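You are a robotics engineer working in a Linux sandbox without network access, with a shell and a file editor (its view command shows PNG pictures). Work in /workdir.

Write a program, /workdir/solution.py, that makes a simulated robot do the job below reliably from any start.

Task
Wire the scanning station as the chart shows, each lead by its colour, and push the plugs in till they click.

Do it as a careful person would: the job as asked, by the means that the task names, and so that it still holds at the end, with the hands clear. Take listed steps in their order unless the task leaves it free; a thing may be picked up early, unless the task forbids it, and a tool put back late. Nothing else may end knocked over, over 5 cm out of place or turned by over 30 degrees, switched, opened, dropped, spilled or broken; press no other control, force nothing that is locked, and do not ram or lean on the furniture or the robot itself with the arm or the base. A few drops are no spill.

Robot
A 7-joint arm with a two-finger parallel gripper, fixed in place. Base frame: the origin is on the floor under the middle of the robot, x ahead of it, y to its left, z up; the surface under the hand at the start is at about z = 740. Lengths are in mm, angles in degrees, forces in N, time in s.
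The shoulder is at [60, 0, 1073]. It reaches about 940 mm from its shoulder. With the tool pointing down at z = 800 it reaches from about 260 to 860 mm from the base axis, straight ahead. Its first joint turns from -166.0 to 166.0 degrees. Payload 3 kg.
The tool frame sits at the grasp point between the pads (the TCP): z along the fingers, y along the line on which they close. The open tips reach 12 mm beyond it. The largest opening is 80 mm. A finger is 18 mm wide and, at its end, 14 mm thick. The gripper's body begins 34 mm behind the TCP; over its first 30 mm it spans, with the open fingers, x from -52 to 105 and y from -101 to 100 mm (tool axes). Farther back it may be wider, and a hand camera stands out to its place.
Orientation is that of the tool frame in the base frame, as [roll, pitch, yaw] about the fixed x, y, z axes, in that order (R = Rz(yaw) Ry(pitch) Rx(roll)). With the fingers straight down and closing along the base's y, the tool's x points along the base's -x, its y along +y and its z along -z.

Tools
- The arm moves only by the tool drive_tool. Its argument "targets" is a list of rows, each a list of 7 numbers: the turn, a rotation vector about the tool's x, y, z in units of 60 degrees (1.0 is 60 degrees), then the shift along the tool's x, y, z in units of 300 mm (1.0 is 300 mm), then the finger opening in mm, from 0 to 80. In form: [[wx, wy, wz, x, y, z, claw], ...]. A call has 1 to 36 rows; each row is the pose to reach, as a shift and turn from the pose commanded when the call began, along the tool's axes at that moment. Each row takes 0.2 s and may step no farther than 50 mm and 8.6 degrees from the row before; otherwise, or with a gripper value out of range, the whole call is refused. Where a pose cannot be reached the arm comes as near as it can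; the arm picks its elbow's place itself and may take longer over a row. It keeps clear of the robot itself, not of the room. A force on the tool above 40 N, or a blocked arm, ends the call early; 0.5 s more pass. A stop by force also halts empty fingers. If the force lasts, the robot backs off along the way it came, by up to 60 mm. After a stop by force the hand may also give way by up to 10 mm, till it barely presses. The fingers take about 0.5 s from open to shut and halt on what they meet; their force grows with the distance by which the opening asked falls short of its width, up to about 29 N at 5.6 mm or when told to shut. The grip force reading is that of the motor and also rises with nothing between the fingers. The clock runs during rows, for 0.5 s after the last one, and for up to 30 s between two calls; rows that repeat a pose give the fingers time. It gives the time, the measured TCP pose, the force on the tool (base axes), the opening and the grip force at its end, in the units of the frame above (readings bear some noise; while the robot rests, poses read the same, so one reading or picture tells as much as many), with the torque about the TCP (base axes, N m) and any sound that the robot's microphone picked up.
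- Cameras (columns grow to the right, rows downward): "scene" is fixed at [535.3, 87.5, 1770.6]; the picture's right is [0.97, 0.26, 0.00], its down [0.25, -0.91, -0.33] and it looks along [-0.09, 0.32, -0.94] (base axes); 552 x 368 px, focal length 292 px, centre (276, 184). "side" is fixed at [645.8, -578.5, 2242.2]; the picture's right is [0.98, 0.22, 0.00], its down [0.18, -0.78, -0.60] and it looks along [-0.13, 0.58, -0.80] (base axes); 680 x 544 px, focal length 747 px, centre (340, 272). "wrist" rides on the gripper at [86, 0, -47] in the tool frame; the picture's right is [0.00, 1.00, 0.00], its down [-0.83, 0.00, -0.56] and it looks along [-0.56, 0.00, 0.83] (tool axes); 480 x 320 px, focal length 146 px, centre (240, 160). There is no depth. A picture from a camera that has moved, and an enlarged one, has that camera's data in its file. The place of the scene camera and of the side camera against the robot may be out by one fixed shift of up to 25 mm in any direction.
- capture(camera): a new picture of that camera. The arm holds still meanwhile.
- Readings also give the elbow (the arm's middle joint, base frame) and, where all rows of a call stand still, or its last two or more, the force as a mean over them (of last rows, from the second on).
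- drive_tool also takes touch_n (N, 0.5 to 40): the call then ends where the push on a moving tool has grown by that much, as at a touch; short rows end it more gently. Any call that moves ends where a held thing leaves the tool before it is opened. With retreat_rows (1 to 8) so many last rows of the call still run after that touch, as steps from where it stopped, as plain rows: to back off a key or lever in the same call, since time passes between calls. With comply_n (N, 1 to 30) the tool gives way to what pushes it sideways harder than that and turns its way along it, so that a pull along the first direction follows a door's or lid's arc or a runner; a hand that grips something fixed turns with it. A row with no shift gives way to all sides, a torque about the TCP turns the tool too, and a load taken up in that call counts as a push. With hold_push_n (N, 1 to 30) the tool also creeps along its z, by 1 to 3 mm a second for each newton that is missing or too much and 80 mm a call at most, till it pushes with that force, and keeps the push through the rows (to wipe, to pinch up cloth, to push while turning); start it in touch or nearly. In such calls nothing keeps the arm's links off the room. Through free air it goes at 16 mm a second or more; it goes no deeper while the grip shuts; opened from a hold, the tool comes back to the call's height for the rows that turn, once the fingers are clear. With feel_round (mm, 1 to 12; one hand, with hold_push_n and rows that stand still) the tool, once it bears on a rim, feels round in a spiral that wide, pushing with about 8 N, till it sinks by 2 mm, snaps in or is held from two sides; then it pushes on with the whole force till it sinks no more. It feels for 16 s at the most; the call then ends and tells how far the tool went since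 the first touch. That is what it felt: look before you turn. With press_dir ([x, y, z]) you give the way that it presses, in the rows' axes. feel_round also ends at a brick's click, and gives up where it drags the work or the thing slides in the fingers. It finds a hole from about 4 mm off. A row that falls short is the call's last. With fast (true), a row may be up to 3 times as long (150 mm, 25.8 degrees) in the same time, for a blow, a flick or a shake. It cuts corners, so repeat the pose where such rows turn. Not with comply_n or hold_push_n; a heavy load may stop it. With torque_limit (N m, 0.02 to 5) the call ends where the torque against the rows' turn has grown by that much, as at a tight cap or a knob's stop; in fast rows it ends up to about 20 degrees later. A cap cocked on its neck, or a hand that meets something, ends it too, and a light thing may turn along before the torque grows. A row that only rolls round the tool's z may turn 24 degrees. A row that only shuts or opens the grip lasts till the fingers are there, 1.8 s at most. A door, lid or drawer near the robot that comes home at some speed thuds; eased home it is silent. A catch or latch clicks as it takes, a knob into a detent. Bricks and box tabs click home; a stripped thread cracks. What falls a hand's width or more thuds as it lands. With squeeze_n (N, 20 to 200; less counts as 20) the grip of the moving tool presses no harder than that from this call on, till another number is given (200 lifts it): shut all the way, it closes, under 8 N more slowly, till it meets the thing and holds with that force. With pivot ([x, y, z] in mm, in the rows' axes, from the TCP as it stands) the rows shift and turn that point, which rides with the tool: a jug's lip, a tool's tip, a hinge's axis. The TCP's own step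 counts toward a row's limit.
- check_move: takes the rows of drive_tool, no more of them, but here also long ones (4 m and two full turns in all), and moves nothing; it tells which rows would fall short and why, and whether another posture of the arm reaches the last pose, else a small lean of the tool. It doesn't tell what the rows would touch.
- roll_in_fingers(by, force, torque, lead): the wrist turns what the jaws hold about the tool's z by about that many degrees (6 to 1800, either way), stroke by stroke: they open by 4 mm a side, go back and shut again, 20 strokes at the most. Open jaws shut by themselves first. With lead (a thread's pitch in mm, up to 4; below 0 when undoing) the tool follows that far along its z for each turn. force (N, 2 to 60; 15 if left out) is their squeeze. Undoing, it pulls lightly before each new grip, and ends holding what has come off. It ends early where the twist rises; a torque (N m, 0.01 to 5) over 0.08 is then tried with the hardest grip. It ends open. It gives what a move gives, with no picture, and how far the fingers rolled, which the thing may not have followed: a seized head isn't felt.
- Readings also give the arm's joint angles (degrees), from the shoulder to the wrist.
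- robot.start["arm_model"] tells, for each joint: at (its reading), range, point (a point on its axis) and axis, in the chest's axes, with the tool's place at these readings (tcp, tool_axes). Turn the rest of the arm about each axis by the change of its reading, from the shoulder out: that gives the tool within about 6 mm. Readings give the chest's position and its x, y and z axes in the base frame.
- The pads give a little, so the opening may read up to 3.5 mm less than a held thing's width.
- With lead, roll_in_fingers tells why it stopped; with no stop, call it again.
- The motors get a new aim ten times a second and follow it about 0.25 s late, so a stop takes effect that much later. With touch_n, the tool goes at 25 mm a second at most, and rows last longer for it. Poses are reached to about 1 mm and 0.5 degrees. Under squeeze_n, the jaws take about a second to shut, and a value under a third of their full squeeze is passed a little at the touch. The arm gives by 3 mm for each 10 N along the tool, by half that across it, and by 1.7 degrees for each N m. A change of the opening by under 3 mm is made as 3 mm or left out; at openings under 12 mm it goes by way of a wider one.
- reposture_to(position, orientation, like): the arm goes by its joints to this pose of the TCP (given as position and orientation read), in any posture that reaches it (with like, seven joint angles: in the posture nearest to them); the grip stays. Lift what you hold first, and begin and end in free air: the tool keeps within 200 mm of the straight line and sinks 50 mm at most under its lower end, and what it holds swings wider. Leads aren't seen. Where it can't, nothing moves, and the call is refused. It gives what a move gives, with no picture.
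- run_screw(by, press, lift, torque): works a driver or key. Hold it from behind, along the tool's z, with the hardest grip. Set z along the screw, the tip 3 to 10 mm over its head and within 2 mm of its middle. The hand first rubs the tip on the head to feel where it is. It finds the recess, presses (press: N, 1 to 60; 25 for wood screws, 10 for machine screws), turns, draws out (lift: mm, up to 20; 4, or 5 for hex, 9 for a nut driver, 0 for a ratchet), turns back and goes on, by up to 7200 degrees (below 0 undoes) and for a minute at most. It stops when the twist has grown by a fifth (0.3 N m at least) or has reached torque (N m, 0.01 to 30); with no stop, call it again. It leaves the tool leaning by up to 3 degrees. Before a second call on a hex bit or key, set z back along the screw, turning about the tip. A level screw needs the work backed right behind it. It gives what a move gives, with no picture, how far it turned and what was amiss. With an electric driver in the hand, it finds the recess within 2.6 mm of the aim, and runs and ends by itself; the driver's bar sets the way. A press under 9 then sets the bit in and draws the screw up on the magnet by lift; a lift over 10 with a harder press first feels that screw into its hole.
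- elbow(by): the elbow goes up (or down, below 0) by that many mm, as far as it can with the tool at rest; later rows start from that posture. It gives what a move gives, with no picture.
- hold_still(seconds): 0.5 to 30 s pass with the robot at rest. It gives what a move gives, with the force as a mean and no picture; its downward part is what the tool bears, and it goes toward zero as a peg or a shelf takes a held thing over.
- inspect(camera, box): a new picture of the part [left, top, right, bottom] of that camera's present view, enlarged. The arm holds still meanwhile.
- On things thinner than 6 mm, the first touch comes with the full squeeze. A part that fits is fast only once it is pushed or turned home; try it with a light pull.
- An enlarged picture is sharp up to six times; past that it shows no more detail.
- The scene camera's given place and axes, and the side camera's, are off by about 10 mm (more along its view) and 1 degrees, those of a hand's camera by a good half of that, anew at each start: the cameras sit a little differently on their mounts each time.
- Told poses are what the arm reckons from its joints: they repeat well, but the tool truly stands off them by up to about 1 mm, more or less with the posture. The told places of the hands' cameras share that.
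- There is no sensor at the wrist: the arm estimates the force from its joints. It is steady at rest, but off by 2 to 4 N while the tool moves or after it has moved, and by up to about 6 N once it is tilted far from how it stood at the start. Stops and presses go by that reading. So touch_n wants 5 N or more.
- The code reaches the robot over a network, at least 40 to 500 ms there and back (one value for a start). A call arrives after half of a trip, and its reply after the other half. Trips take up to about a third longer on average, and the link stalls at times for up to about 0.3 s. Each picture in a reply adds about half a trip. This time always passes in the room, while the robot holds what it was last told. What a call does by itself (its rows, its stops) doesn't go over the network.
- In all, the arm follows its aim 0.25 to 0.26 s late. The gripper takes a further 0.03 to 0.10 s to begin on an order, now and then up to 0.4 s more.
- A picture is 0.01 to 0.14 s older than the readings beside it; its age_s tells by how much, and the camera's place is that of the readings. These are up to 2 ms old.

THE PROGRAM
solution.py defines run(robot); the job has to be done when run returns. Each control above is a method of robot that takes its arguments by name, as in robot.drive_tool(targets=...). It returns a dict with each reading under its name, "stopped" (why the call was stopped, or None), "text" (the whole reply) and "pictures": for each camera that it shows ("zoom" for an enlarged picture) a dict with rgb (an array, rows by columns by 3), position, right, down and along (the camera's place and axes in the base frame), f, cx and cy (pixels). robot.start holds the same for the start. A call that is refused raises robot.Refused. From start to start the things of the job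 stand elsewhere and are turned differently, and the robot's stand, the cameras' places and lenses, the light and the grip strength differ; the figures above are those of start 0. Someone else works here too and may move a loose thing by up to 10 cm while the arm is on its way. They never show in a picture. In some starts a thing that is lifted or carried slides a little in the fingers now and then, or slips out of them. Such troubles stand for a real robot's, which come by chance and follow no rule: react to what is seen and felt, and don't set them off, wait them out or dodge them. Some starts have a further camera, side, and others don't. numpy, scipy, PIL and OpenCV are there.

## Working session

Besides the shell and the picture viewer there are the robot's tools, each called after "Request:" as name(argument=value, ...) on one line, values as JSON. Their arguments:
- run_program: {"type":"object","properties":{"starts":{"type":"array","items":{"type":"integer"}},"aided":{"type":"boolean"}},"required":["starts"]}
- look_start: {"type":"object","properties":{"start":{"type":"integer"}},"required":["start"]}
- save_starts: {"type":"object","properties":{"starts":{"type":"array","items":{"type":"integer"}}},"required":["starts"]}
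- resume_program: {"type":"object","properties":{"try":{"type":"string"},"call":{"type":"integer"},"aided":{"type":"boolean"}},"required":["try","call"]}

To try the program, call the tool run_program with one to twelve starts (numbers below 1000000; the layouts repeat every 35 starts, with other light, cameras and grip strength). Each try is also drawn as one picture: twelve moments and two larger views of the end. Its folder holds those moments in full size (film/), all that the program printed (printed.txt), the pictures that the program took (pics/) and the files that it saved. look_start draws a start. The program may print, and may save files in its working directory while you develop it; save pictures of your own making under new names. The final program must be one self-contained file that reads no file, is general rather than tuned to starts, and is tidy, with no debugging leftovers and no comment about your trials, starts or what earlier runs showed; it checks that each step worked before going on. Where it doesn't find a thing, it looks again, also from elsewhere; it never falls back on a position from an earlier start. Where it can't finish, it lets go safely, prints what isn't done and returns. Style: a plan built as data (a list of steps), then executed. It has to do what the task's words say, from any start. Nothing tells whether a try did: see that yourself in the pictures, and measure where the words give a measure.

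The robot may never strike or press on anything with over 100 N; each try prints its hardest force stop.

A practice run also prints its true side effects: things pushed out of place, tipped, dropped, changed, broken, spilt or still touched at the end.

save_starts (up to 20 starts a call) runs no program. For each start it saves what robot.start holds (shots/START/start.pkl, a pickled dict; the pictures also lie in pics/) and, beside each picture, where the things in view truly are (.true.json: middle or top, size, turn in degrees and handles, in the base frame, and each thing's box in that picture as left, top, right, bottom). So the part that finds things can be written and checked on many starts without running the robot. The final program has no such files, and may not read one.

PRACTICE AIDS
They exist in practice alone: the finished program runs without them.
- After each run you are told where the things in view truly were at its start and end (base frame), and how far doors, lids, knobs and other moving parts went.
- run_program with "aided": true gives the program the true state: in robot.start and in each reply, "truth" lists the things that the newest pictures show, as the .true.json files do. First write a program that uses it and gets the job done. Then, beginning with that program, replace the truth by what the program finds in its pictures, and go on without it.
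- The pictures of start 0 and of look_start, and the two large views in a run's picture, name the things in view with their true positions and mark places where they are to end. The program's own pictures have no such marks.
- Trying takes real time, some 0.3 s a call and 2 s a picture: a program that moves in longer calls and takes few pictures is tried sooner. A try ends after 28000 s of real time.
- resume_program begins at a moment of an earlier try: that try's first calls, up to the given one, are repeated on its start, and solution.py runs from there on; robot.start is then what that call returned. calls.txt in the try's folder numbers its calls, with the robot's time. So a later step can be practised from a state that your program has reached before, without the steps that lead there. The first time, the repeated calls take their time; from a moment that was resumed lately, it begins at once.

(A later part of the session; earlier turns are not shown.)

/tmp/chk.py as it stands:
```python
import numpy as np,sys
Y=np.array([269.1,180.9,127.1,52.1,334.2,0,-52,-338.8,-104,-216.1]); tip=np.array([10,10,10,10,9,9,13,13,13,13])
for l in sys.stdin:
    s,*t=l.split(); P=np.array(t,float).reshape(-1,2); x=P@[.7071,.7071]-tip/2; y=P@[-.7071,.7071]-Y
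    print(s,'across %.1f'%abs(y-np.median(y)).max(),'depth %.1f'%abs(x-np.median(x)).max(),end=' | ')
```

```bash
cd /workdir && python3 /tmp/chk.py <<'E'
491 416 586 478 524 517 486 570 432 371 631 606 396 645 360 848 157 681 323 761 244
492 275 727 337 665 375 627 428 574 229 773 465 537 503 502 706 299 540 465 619 386
493 275 727 337 665 375 627 428 574 229 773 465 537 503 502 706 299 540 465 619 386
494 310 692 372 630 411 592 463 538 264 738 500 502 538 466 741 263 575 430 654 350
495 416 657 478 594 517 556 570 503 370 702 606 466 645 431 847 228 681 394 760 315
496 381 692 443 630 481 592 534 539 335 737 571 502 609 466 812 263 646 429 725 350
497 275 727 337 665 375 627 428 574 229 773 465 537 503 502 706 299 540 465 619 386
498 310 621 372 559 411 521 464 468 264 667 500 431 539 395 741 193 575 359 654 280
499 381 621 443 559 481 521 534 468 335 667 570 431 609 396 812 193 646 359 725 280
500 346 657 407 594 446 556 499 503 300 702 535 466 574 431 777 228 611 394 690 315
501 239 692 302 630 340 592 393 539 194 737 429 502 468 466 671 263 505 429 584 350
E
echo; for d in runs/043_* runs/044_* runs/045_*; do echo "$d: $(grep -c 'Trying again' $d/printed.txt) $(grep 'Trying again' $d/printed.txt | tr '\n' ' ') | $(tail -1 $d/printed.txt)"; done; ls runs/045_start496/film; grep -n -i -E "thud|left|slip" runs/045_start496/calls.txt | head
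```

```text
491 across 1.0 depth 0.6 | 492 across 0.6 depth 0.5 | 493 across 0.6 depth 0.5 | 494 across 0.5 depth 0.7 | 495 across 0.6 depth 0.7 | 496 across 0.9 depth 0.5 | 497 across 0.6 depth 0.5 | 498 across 0.8 depth 0.6 | 499 across 0.6 depth 0.5 | 500 across 0.7 depth 1.3 | 501 across 1.1 depth 0.6 | 
runs/043_start327: 1 Trying again: something kept the fingers from the green plug.  | All ten plugs are home.
runs/043_start328: 0  | All ten plugs are home.
runs/043_start329: 1 Trying again: the hand had no room to take the green plug.  | All ten plugs are home.
runs/043_start330: 0  | All ten plugs are home.
runs/043_start331: 0  | All ten plugs are home.
runs/043_start332: 0  | All ten plugs are home.
runs/043_start333: 0  | All ten plugs are home.
runs/043_start334: 0  | All ten plugs are home.
runs/043_start335: 0  | All ten plugs are home.
runs/043_start336: 1 Trying again: the hand had no room to take the yellow plug.  | All ten plugs are home.
runs/043_start337: 0  | All ten plugs are home.
runs/043_start338: 1 Trying again: the hand had no room to take the green plug.  | All ten plugs are home.
runs/044_start409: 0  | All ten plugs are home.
runs/044_start410: 0  | All ten plugs are home.
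runs/044_start411: 0  | All ten plugs are home.
runs/044_start412: 1 Trying again: the yellow plug sits badly in the fingers.  | All ten plugs are home.
runs/044_start413: 2 Trying again: something kept the fingers from the red plug. Trying again: the hand had no room to take the red plug.  | All ten plugs are home.
runs/044_start414: 1 Trying again: the hand had no room to take the black plug.  | All ten plugs are home.
runs/044_start415: 0  | All ten plugs are home.
runs/044_start416: 0  | All ten plugs are home.
runs/044_start417: 0  | All ten plugs are home.
runs/044_start418: 0  | All ten plugs are home.
runs/044_start419: 0  | All ten plugs are home.
runs/044_start420: 0  | All ten plugs are home.
runs/045_start491: 0  | All ten plugs are home.
runs/045_start492: 1 Trying again: the hand had no room to take the blue plug.  | All ten plugs are home.
runs/045_start493: 1 Trying again: the hand had no room to take the green plug.  | All ten plugs are home.
runs/045_start494: 0  | All ten plugs are home.
runs/045_start495: 0  | All ten plugs are home.
runs/045_start496: 1 Trying again: the blue plug slipped out of the fingers.  | All ten plugs are home.
runs/045_start497: 0  | All ten plugs are home.
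runs/045_start498: 0  | All ten plugs are home.
runs/045_start499: 0  | All ten plugs are home.
runs/045_start500: 0  | All ten plugs are home.
runs/045_start501: 0  | All ten plugs are home.
00_0s.png
01_24s.png
02_66s.png
03_95s.png
04_138s.png
05_181s.png
06_255s.png
07_316s.png
08_442s.png
09_571s.png
10_752s.png
11_797s.png
```

View /workdir/runs/045_start499/film.png

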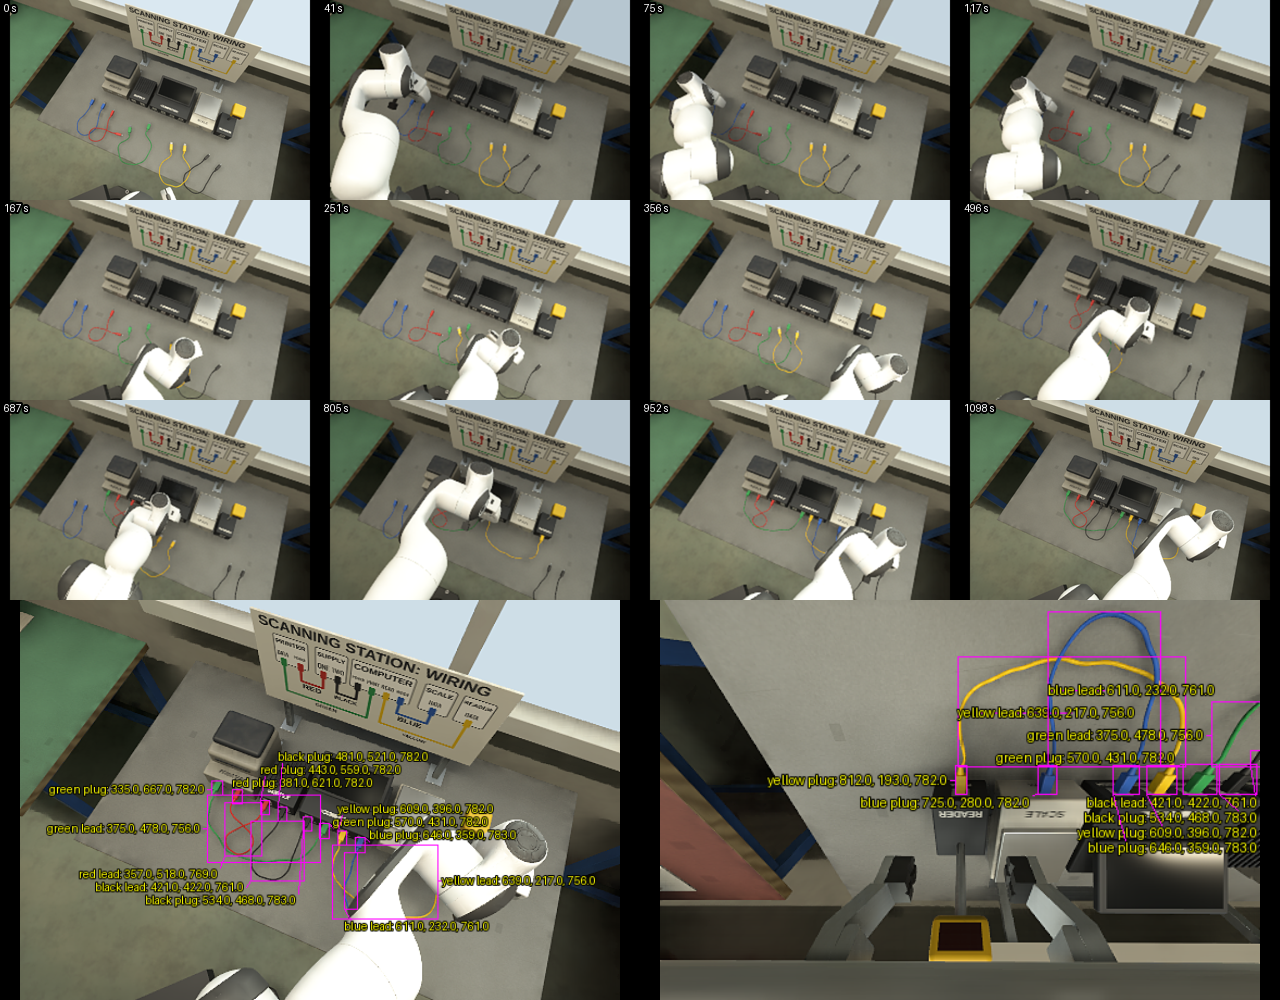

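View /workdir/runs/045_start496/film.png

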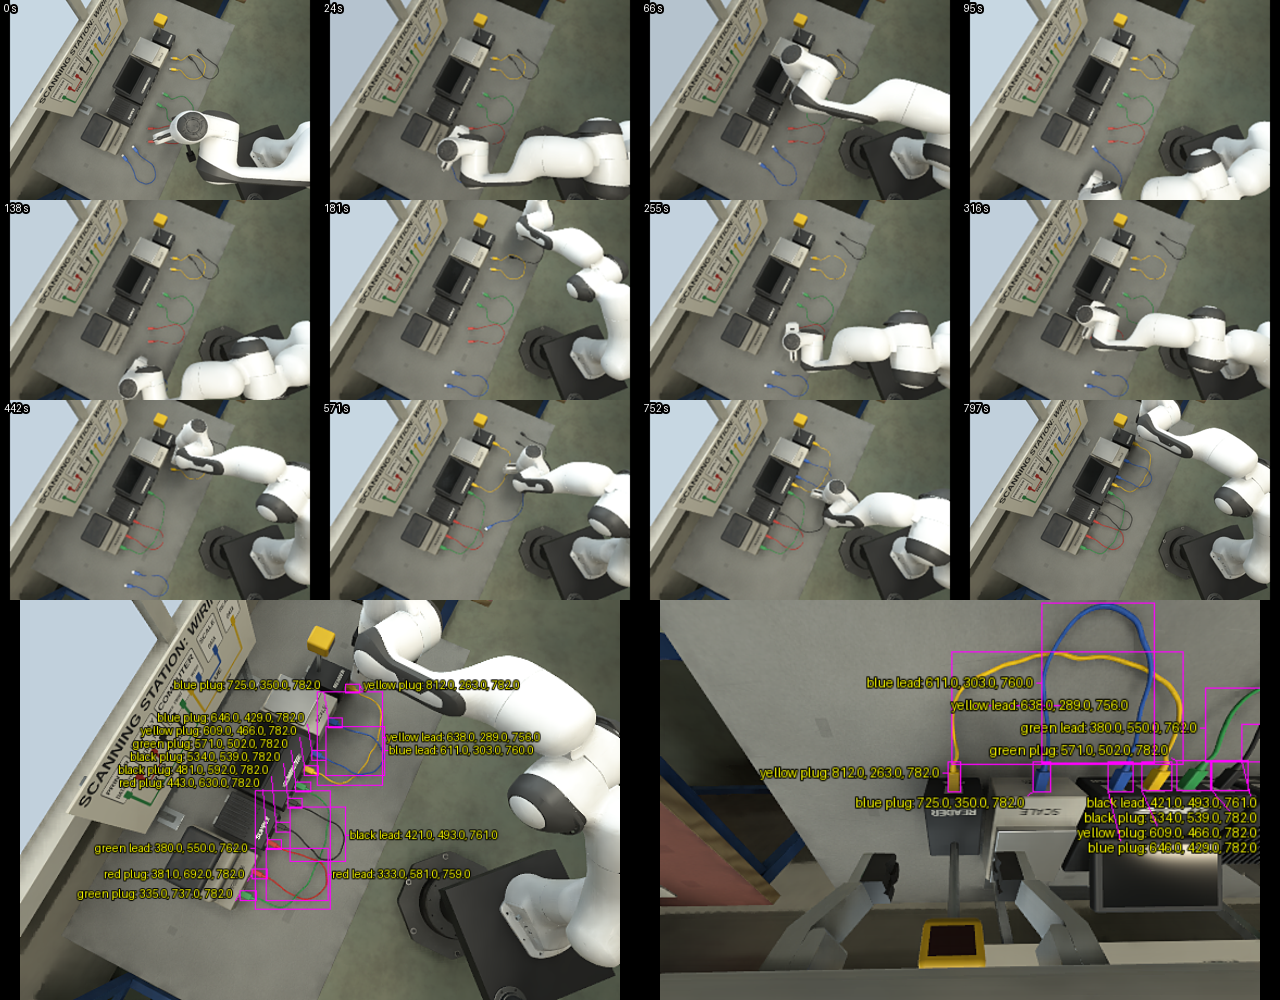

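```bash
cd /workdir && head -5 runs/045_start496/calls.txt; cat runs/045_start496/printed.txt; ls runs/045_start499/pics | tail -8; grep -n -i "click" solution.py; grep -n "slipped" solution.py
python3 - <<'E'
from PIL import Image, ImageDraw
import glob
ds=sorted(glob.glob('runs/044_*'))+sorted(glob.glob('runs/045_*'))
W,H=400,267
M=Image.new('RGB',(W*4,H*6))
for i,d in enumerate(ds):
    f=sorted(glob.glob(d+'/film/*.png'))[-1]
    im=Image.open(f).convert('RGB').resize((W,H),Image.LANCZOS)
    ImageDraw.Draw(im).text((4,4),d[-3:],fill=(255,0,255))
    M.paste(im,((i%4)*W,(i//4)*H))
M.save('v/ends_044_045.png')
E
```

```text
1 3.5 s drive_tool
2 5.3 s drive_tool
3 5.4 s capture
4 9.5 s drive_tool
5 9.6 s inspect
Trying again: the blue plug slipped out of the fingers.
All ten plugs are home.
610_zoom.json
610_zoom.png
612_zoom.json
612_zoom.png
614_zoom.json
614_zoom.png
616_zoom.json
616_zoom.png
964:        """Feel for the socket and push the held plug in, rocking it if it sticks; tell whether it clicked."""
969:            return any("snap" in sound or "click" in sound for sound in arm.sounds)
972:        clicked = push(25, feel_round=5)
974:        if entered and not clicked:
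977:            clicked = any(push(28, pivot - tool_axes(0, lean + rock) @ front, 0, lean + rock, step=1)
979:        if clicked and not arm.reply["stopped"]:
981:        return clicked
1001:        raise Setback(f"the {self.held.colour} plug did not click into {name}")
898:            raise Setback(f"the {colour} plug slipped out of the fingers")
920:        slipped = fit_plug([view], guess, (4, 1, 4, 0.7, 10, 0.7), (6, 4, 3, 2, 1.2, 0.7))
921:        if slipped[0] > quality + (0.12 if guess.colour == "black" else 0.02):
922:            quality, plug = slipped
```

View /workdir/v/ends_044_045.png

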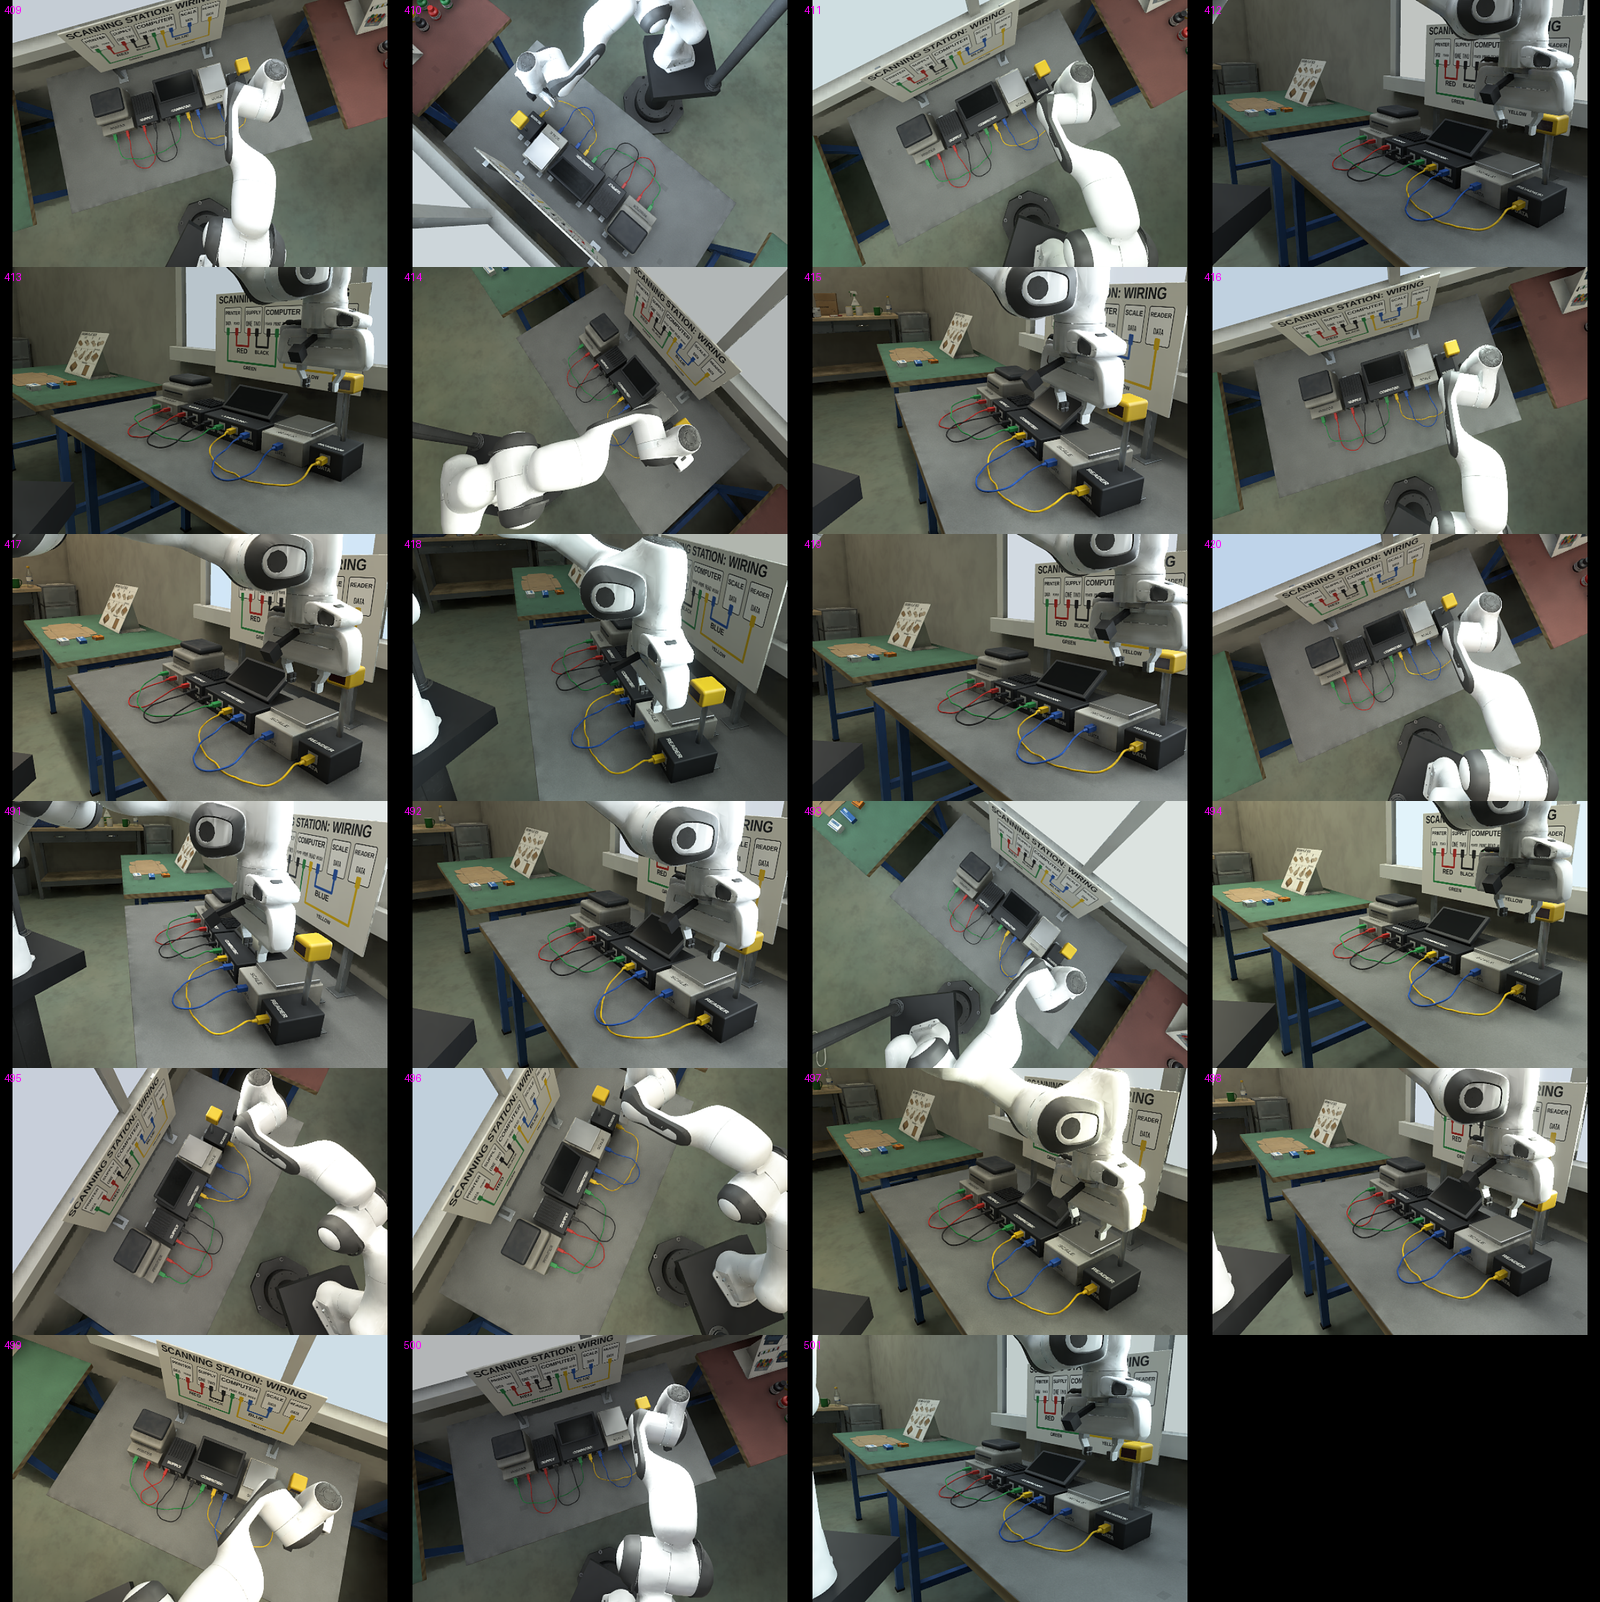

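```bash
cd /workdir && sed -n 868,930p solution.py; awk '$2>=440 && $2<=660' runs/045_start496/calls.txt | awk '{printf "%s:%s:%s ", $1,$2,$4}'; echo; ls runs/045_start496/pics/*.png | wc -l; cat runs/045_start496/pics/$(ls runs/045_start496/pics | grep json | sed -n 200p)
```

```text
    def tug(self, colour, pinch, place):
        """Pinch a cord and draw it to a place, so that its plug trails out of a tight spot."""
        arm = self.arm
        self.close_on(pinch, CORD_WIDTH, f"{colour} cord")
        for goal in (arm.target + UP * 12, place + UP * 26, place + UP * 16):
            if not arm.go(goal, step=10, touch_n=8):
                break
        self.let_go()

    def shove(self, colour, stroke):
        self.approach(stroke, f"{colour} plug")
        self.arm.go(self.arm.target + UP * 40, step=10, touch_n=11)

    def take(self, plug, grip):
        arm = self.arm
        self.close_on(grip, width_of(plug), f"{plug.colour} plug")
        along = plug.axes[:, 0] @ toward(grip.heading)
        pitch = math.degrees(math.asin(plug.axes[2, 0]))
        axes = turn(UP * (grip.heading + 180 * (along < 0))) @ turn([0, -pitch * (abs(pitch) > 2.5), 0])
        middle = plug.position.copy()
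        middle[2] = max(middle[2] - 1, height_of(plug) / 2)
        self.held = plug._replace(position=(middle - arm.position) @ arm.axes * [1, 0, 1], axes=arm.axes.T @ axes)

    def carry(self, position, heading=None, lean=None, step=25.0, limit=11):
        arm = self.arm
        heading = None if heading is None else arm.nearest_heading(heading, position)
        start = arm.target
        arrived = arm.go(position, heading, lean, step=step, touch_n=limit)
        if arm.gap < 6:
            colour, self.held = self.held.colour, None
            raise Setback(f"the {colour} plug slipped out of the fingers")
        if not arrived:
            back = start - arm.target
            arm.go(arm.target + back * 60 / max(np.linalg.norm(back), 60), step=step, touch_n=limit)
            raise Setback(f"the {self.held.colour} lead caught on something")

    def lift(self, height):
        """Draw the plug back a little, out from under whatever lies on its tip, and raise it."""
        arm = self.arm
        back = -12 * arm.axes @ self.held.axes[:, 0] * [1, 1, 0]
        if not clear_of_devices(arm.target + back, arm.heading, arm.lean):
            back = np.zeros(3)
        self.carry(arm.target + back + UP * 4)
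        self.carry(arm.target * [1, 1, 0] + UP * height)

    def review(self):
        """Look at the held plug, and note where it now sits between the fingers."""
        arm = self.arm
        guess = self.held._replace(position=arm.position + arm.axes @ self.held.position,
                                   axes=arm.axes @ self.held.axes)
        view = paint(arm.look(box_corners(guess.position, vec(22, 22, 13))), self.white)
        quality, plug = fit_plug([view], guess, (1, 1, 1, 0.7, 2, 0.7), (2, 1.5, 1, 0.7))
        slipped = fit_plug([view], guess, (4, 1, 4, 0.7, 10, 0.7), (6, 4, 3, 2, 1.2, 0.7))
        if slipped[0] > quality + (0.12 if guess.colour == "black" else 0.02):
            quality, plug = slipped
        if quality > 0.45:
            self.held = plug._replace(position=(plug.position - arm.position) @ arm.axes * [1, 0, 1],
                                      axes=arm.axes.T @ plug.axes)

    def level_lean(self):
        """The lean at which the held plug lies level."""
        tip = self.held.axes[:, 0]
        return math.degrees(math.atan2(tip[2], abs(tip[0])))
263:440.1:drive_tool 264:440.3:inspect 265:442.2:drive_tool 266:443.2:drive_tool 267:445.7:drive_tool 268:447.9:drive_tool 269:449.3:drive_tool 270:450.4:drive_tool 271:453.6:drive_tool 272:457.0:drive_tool 273:457.1:inspect 274:459.5:drive_tool 275:460.5:drive_tool 276:464.9:drive_tool 277:466.1:drive_tool 278:467.9:drive_tool 279:468.7:drive_tool 280:470.3:drive_tool 281:470.4:inspect 282:472.7:drive_tool 283:472.8:inspect 284:475.1:drive_tool 285:475.2:inspect 286:480.4:drive_tool 287:480.6:inspect 288:482.9:drive_tool 289:483.0:inspect 290:484.2:drive_tool 291:484.3:inspect 292:486.9:drive_tool 293:487.9:drive_tool 294:489.6:drive_tool 295:491.8:drive_tool 296:493.2:drive_tool 297:494.3:drive_tool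 298:497.6:drive_tool 299:504.3:drive_tool 300:504.4:inspect 301:506.8:drive_tool 302:507.9:drive_tool 303:512.2:drive_tool 304:513.4:drive_tool 305:515.2:drive_tool 306:517.0:drive_tool 307:520.0:drive_tool 308:520.1:inspect 309:523.1:drive_tool 310:523.2:inspect 311:525.7:drive_tool 312:525.8:inspect 313:528.8:drive_tool 314:528.9:inspect 315:530.4:drive_tool 316:530.5:inspect 317:531.9:drive_tool 318:532.0:inspect 319:533.9:drive_tool 320:535.0:drive_tool 321:536.7:drive_tool 322:538.9:drive_tool 323:540.3:drive_tool 324:541.4:drive_tool 325:542.9:drive_tool 326:547.3:drive_tool 327:571.2:drive_tool 328:574.3:drive_tool 329:579.6:drive_tool 330:579.7:inspect 331:582.1:drive_tool 332:583.1:drive_tool 333:587.5:drive_tool 334:588.7:drive_tool 335:590.5:drive_tool 336:591.5:drive_tool 337:593.3:drive_tool 338:593.5:inspect 339:595.7:drive_tool 340:595.9:inspect 341:598.1:drive_tool 342:598.2:inspect 343:601.4:drive_tool 344:601.5:inspect 345:603.0:drive_tool 346:603.1:inspect 347:604.4:drive_tool 348:604.6:inspect 349:608.3:drive_tool 350:609.3:drive_tool 351:611.0:drive_tool 352:613.2:drive_tool 353:614.6:drive_tool 354:615.7:drive_tool 355:619.0:drive_tool 356:622.2:drive_tool 357:629.4:drive_tool 358:629.5:inspect 359:631.9:drive_tool 360:633.0:drive_tool 361:637.4:drive_tool 362:638.8:drive_tool 363:640.6:drive_tool 364:641.6:drive_tool 365:643.7:drive_tool 366:643.8:inspect 367:646.1:drive_tool 368:646.2:inspect 369:648.4:drive_tool 370:648.5:inspect 371:655.1:drive_tool 372:655.2:inspect 373:656.5:drive_tool 374:656.6:inspect 375:658.0:drive_tool 376:658.1:inspect 377:659.8:drive_tool 
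123cat: runs/045_start496/pics/: Is a directory
```

```bash
cd /workdir && awk '$2<=175' runs/045_start496/calls.txt | awk '{printf "%s:%s:%s ", $1,$2,$4}'; echo; python3 - <<'E'
from PIL import Image, ImageDraw
import glob
d='runs/045_start496'
calls=[l.split() for l in open(d+'/calls.txt') if l.split() and l.split()[0].isdigit()]
looks=[c for c in calls if c[3] in('inspect','capture')]
fs=sorted(glob.glob(d+'/pics/*.png'))
print(len(looks),len(fs),[f.split('/')[-1] for f in fs[:45]])
W,H=260,174
sel=fs[:42]
M=Image.new('RGB',(W*6,H*7))
for i,f in enumerate(sel):
    im=Image.open(f).convert('RGB'); im.thumbnail((W,H))
    ImageDraw.Draw(im).text((4,4),f.split('/')[-1],fill=(255,0,255))
    M.paste(im,((i%6)*W,(i//6)*H))
M.save('v/slip496.png')
E
```

```text
1:3.5:drive_tool 2:5.3:drive_tool 3:5.4:capture 4:9.5:drive_tool 5:9.6:inspect 6:11.6:drive_tool 7:11.7:inspect 8:13.7:drive_tool 9:13.8:inspect 10:15.7:drive_tool 11:15.9:inspect 12:17.9:drive_tool 13:18.0:inspect 14:19.9:drive_tool 15:20.0:inspect 16:22.6:drive_tool 17:22.7:inspect 18:24.2:drive_tool 19:24.3:inspect 20:26.6:drive_tool 21:26.7:inspect 22:29.0:drive_tool 23:29.1:inspect 24:31.3:drive_tool 25:31.4:inspect 26:42.4:drive_tool 27:42.5:inspect 28:43.8:drive_tool 29:44.0:inspect 30:45.8:drive_tool 31:45.9:inspect 32:48.8:drive_tool 33:49.8:drive_tool 34:51.5:drive_tool 35:53.7:drive_tool 36:55.1:drive_tool 37:56.2:drive_tool 38:58.2:drive_tool 39:60.0:drive_tool 40:61.2:drive_tool 41:62.4:drive_tool 42:63.9:drive_tool 43:64.1:inspect 44:66.3:drive_tool 45:66.5:inspect 46:68.7:drive_tool 47:68.8:inspect 48:74.5:drive_tool 49:74.6:inspect 50:76.7:drive_tool 51:76.8:inspect 52:78.0:drive_tool 53:78.0:inspect 54:79.7:drive_tool 55:80.8:drive_tool 56:83.2:drive_tool 57:85.4:drive_tool 58:86.8:drive_tool 59:87.9:drive_tool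 60:89.9:drive_tool 61:94.6:drive_tool 62:96.2:drive_tool 63:97.8:drive_tool 64:99.2:drive_tool 65:101.0:drive_tool 66:102.0:drive_tool 67:104.0:drive_tool 68:104.1:inspect 69:107.2:drive_tool 70:107.3:inspect 71:110.3:drive_tool 72:110.4:inspect 73:115.8:drive_tool 74:115.8:inspect 75:118.1:drive_tool 76:118.3:inspect 77:120.2:drive_tool 78:120.3:inspect 79:123.2:drive_tool 80:124.2:drive_tool 81:125.9:drive_tool 82:128.1:drive_tool 83:129.5:drive_tool 84:130.6:drive_tool 85:132.7:drive_tool 86:137.8:drive_tool 87:139.6:drive_tool 88:141.2:drive_tool 89:142.6:drive_tool 90:144.4:drive_tool 91:145.4:drive_tool 92:147.0:drive_tool 93:147.1:inspect 94:149.4:drive_tool 95:149.5:inspect 96:151.7:drive_tool 97:151.8:inspect 98:158.4:drive_tool 99:158.5:inspect 100:160.3:drive_tool 101:160.4:inspect 102:161.9:drive_tool 103:162.0:inspect 104:163.3:drive_tool 105:163.4:inspect 106:165.3:drive_tool 107:166.5:drive_tool 108:168.1:drive_tool 109:170.3:drive_tool 110:171.7:drive_tool 111:172.9:drive_tool 112:174.9:drive_tool 
120 123 ['000_scene.png', '000_side.png', '000_wrist.png', '004_wrist.png', '006_zoom.png', '009_zoom.png', '011_zoom.png', '013_zoom.png', '016_zoom.png', '018_zoom.png', '020_zoom.png', '023_zoom.png', '025_zoom.png', '027_zoom.png', '030_zoom.png', '033_zoom.png', '035_zoom.png', '037_zoom.png', '052_zoom.png', '055_zoom.png', '057_zoom.png', '060_zoom.png', '062_zoom.png', '064_zoom.png', '083_zoom.png', '086_zoom.png', '088_zoom.png', '091_zoom.png', '093_zoom.png', '095_zoom.png', '114_zoom.png', '116_zoom.png', '118_zoom.png', '121_zoom.png', '123_zoom.png', '125_zoom.png', '127_zoom.png', '144_zoom.png', '147_zoom.png', '149_zoom.png', '151_zoom.png', '154_zoom.png', '156_zoom.png', '173_zoom.png', '175_zoom.png']
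```

View /workdir/v/slip496.png

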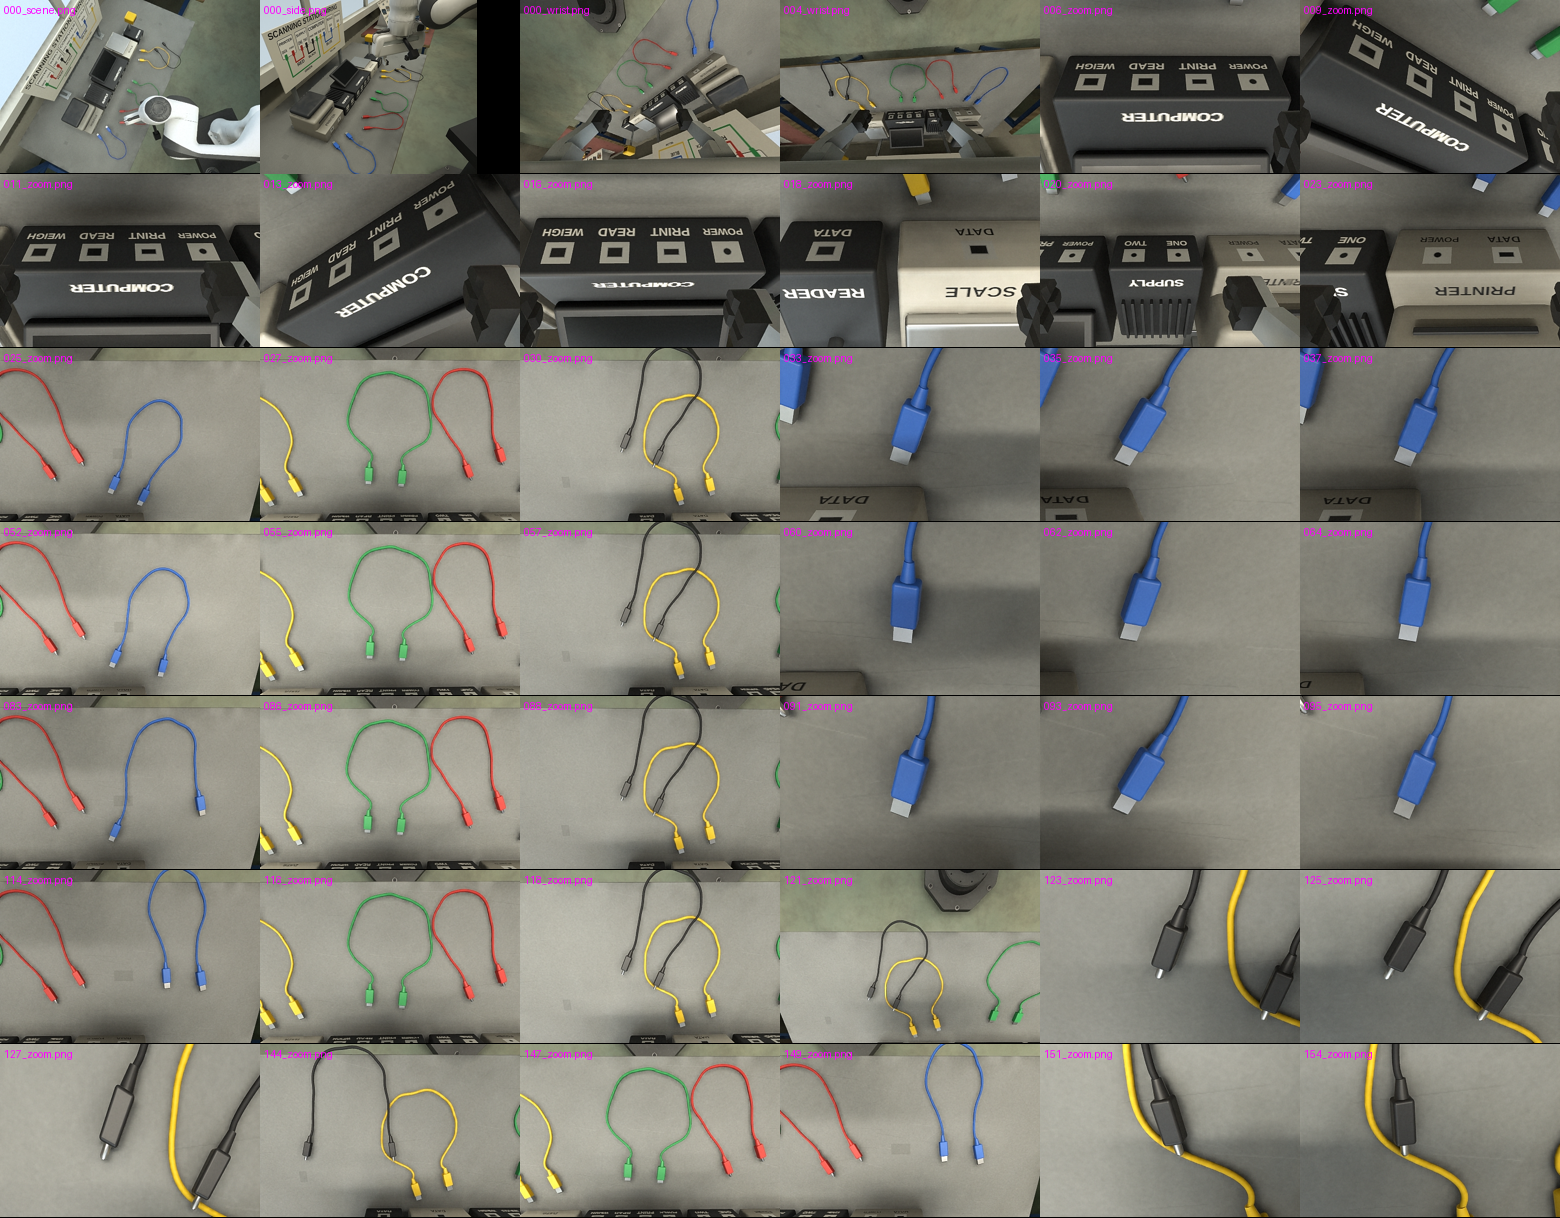

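```bash
cd /workdir && for s in $(ls runs | grep -E '^04[345]_' | sed 's/.*start//'); do n=$(ls runs | grep -c "_start$s\$"); [ $n -ne 1 ] && echo "repeat $s $n"; done; ls runs | grep -cE '^04[345]_'; for d in runs/04[345]_*; do cmp -s $d/solution.py solution.py || echo "differs $d"; done; python3 -m py_compile solution.py && echo ok
```

```text
35
ok
```

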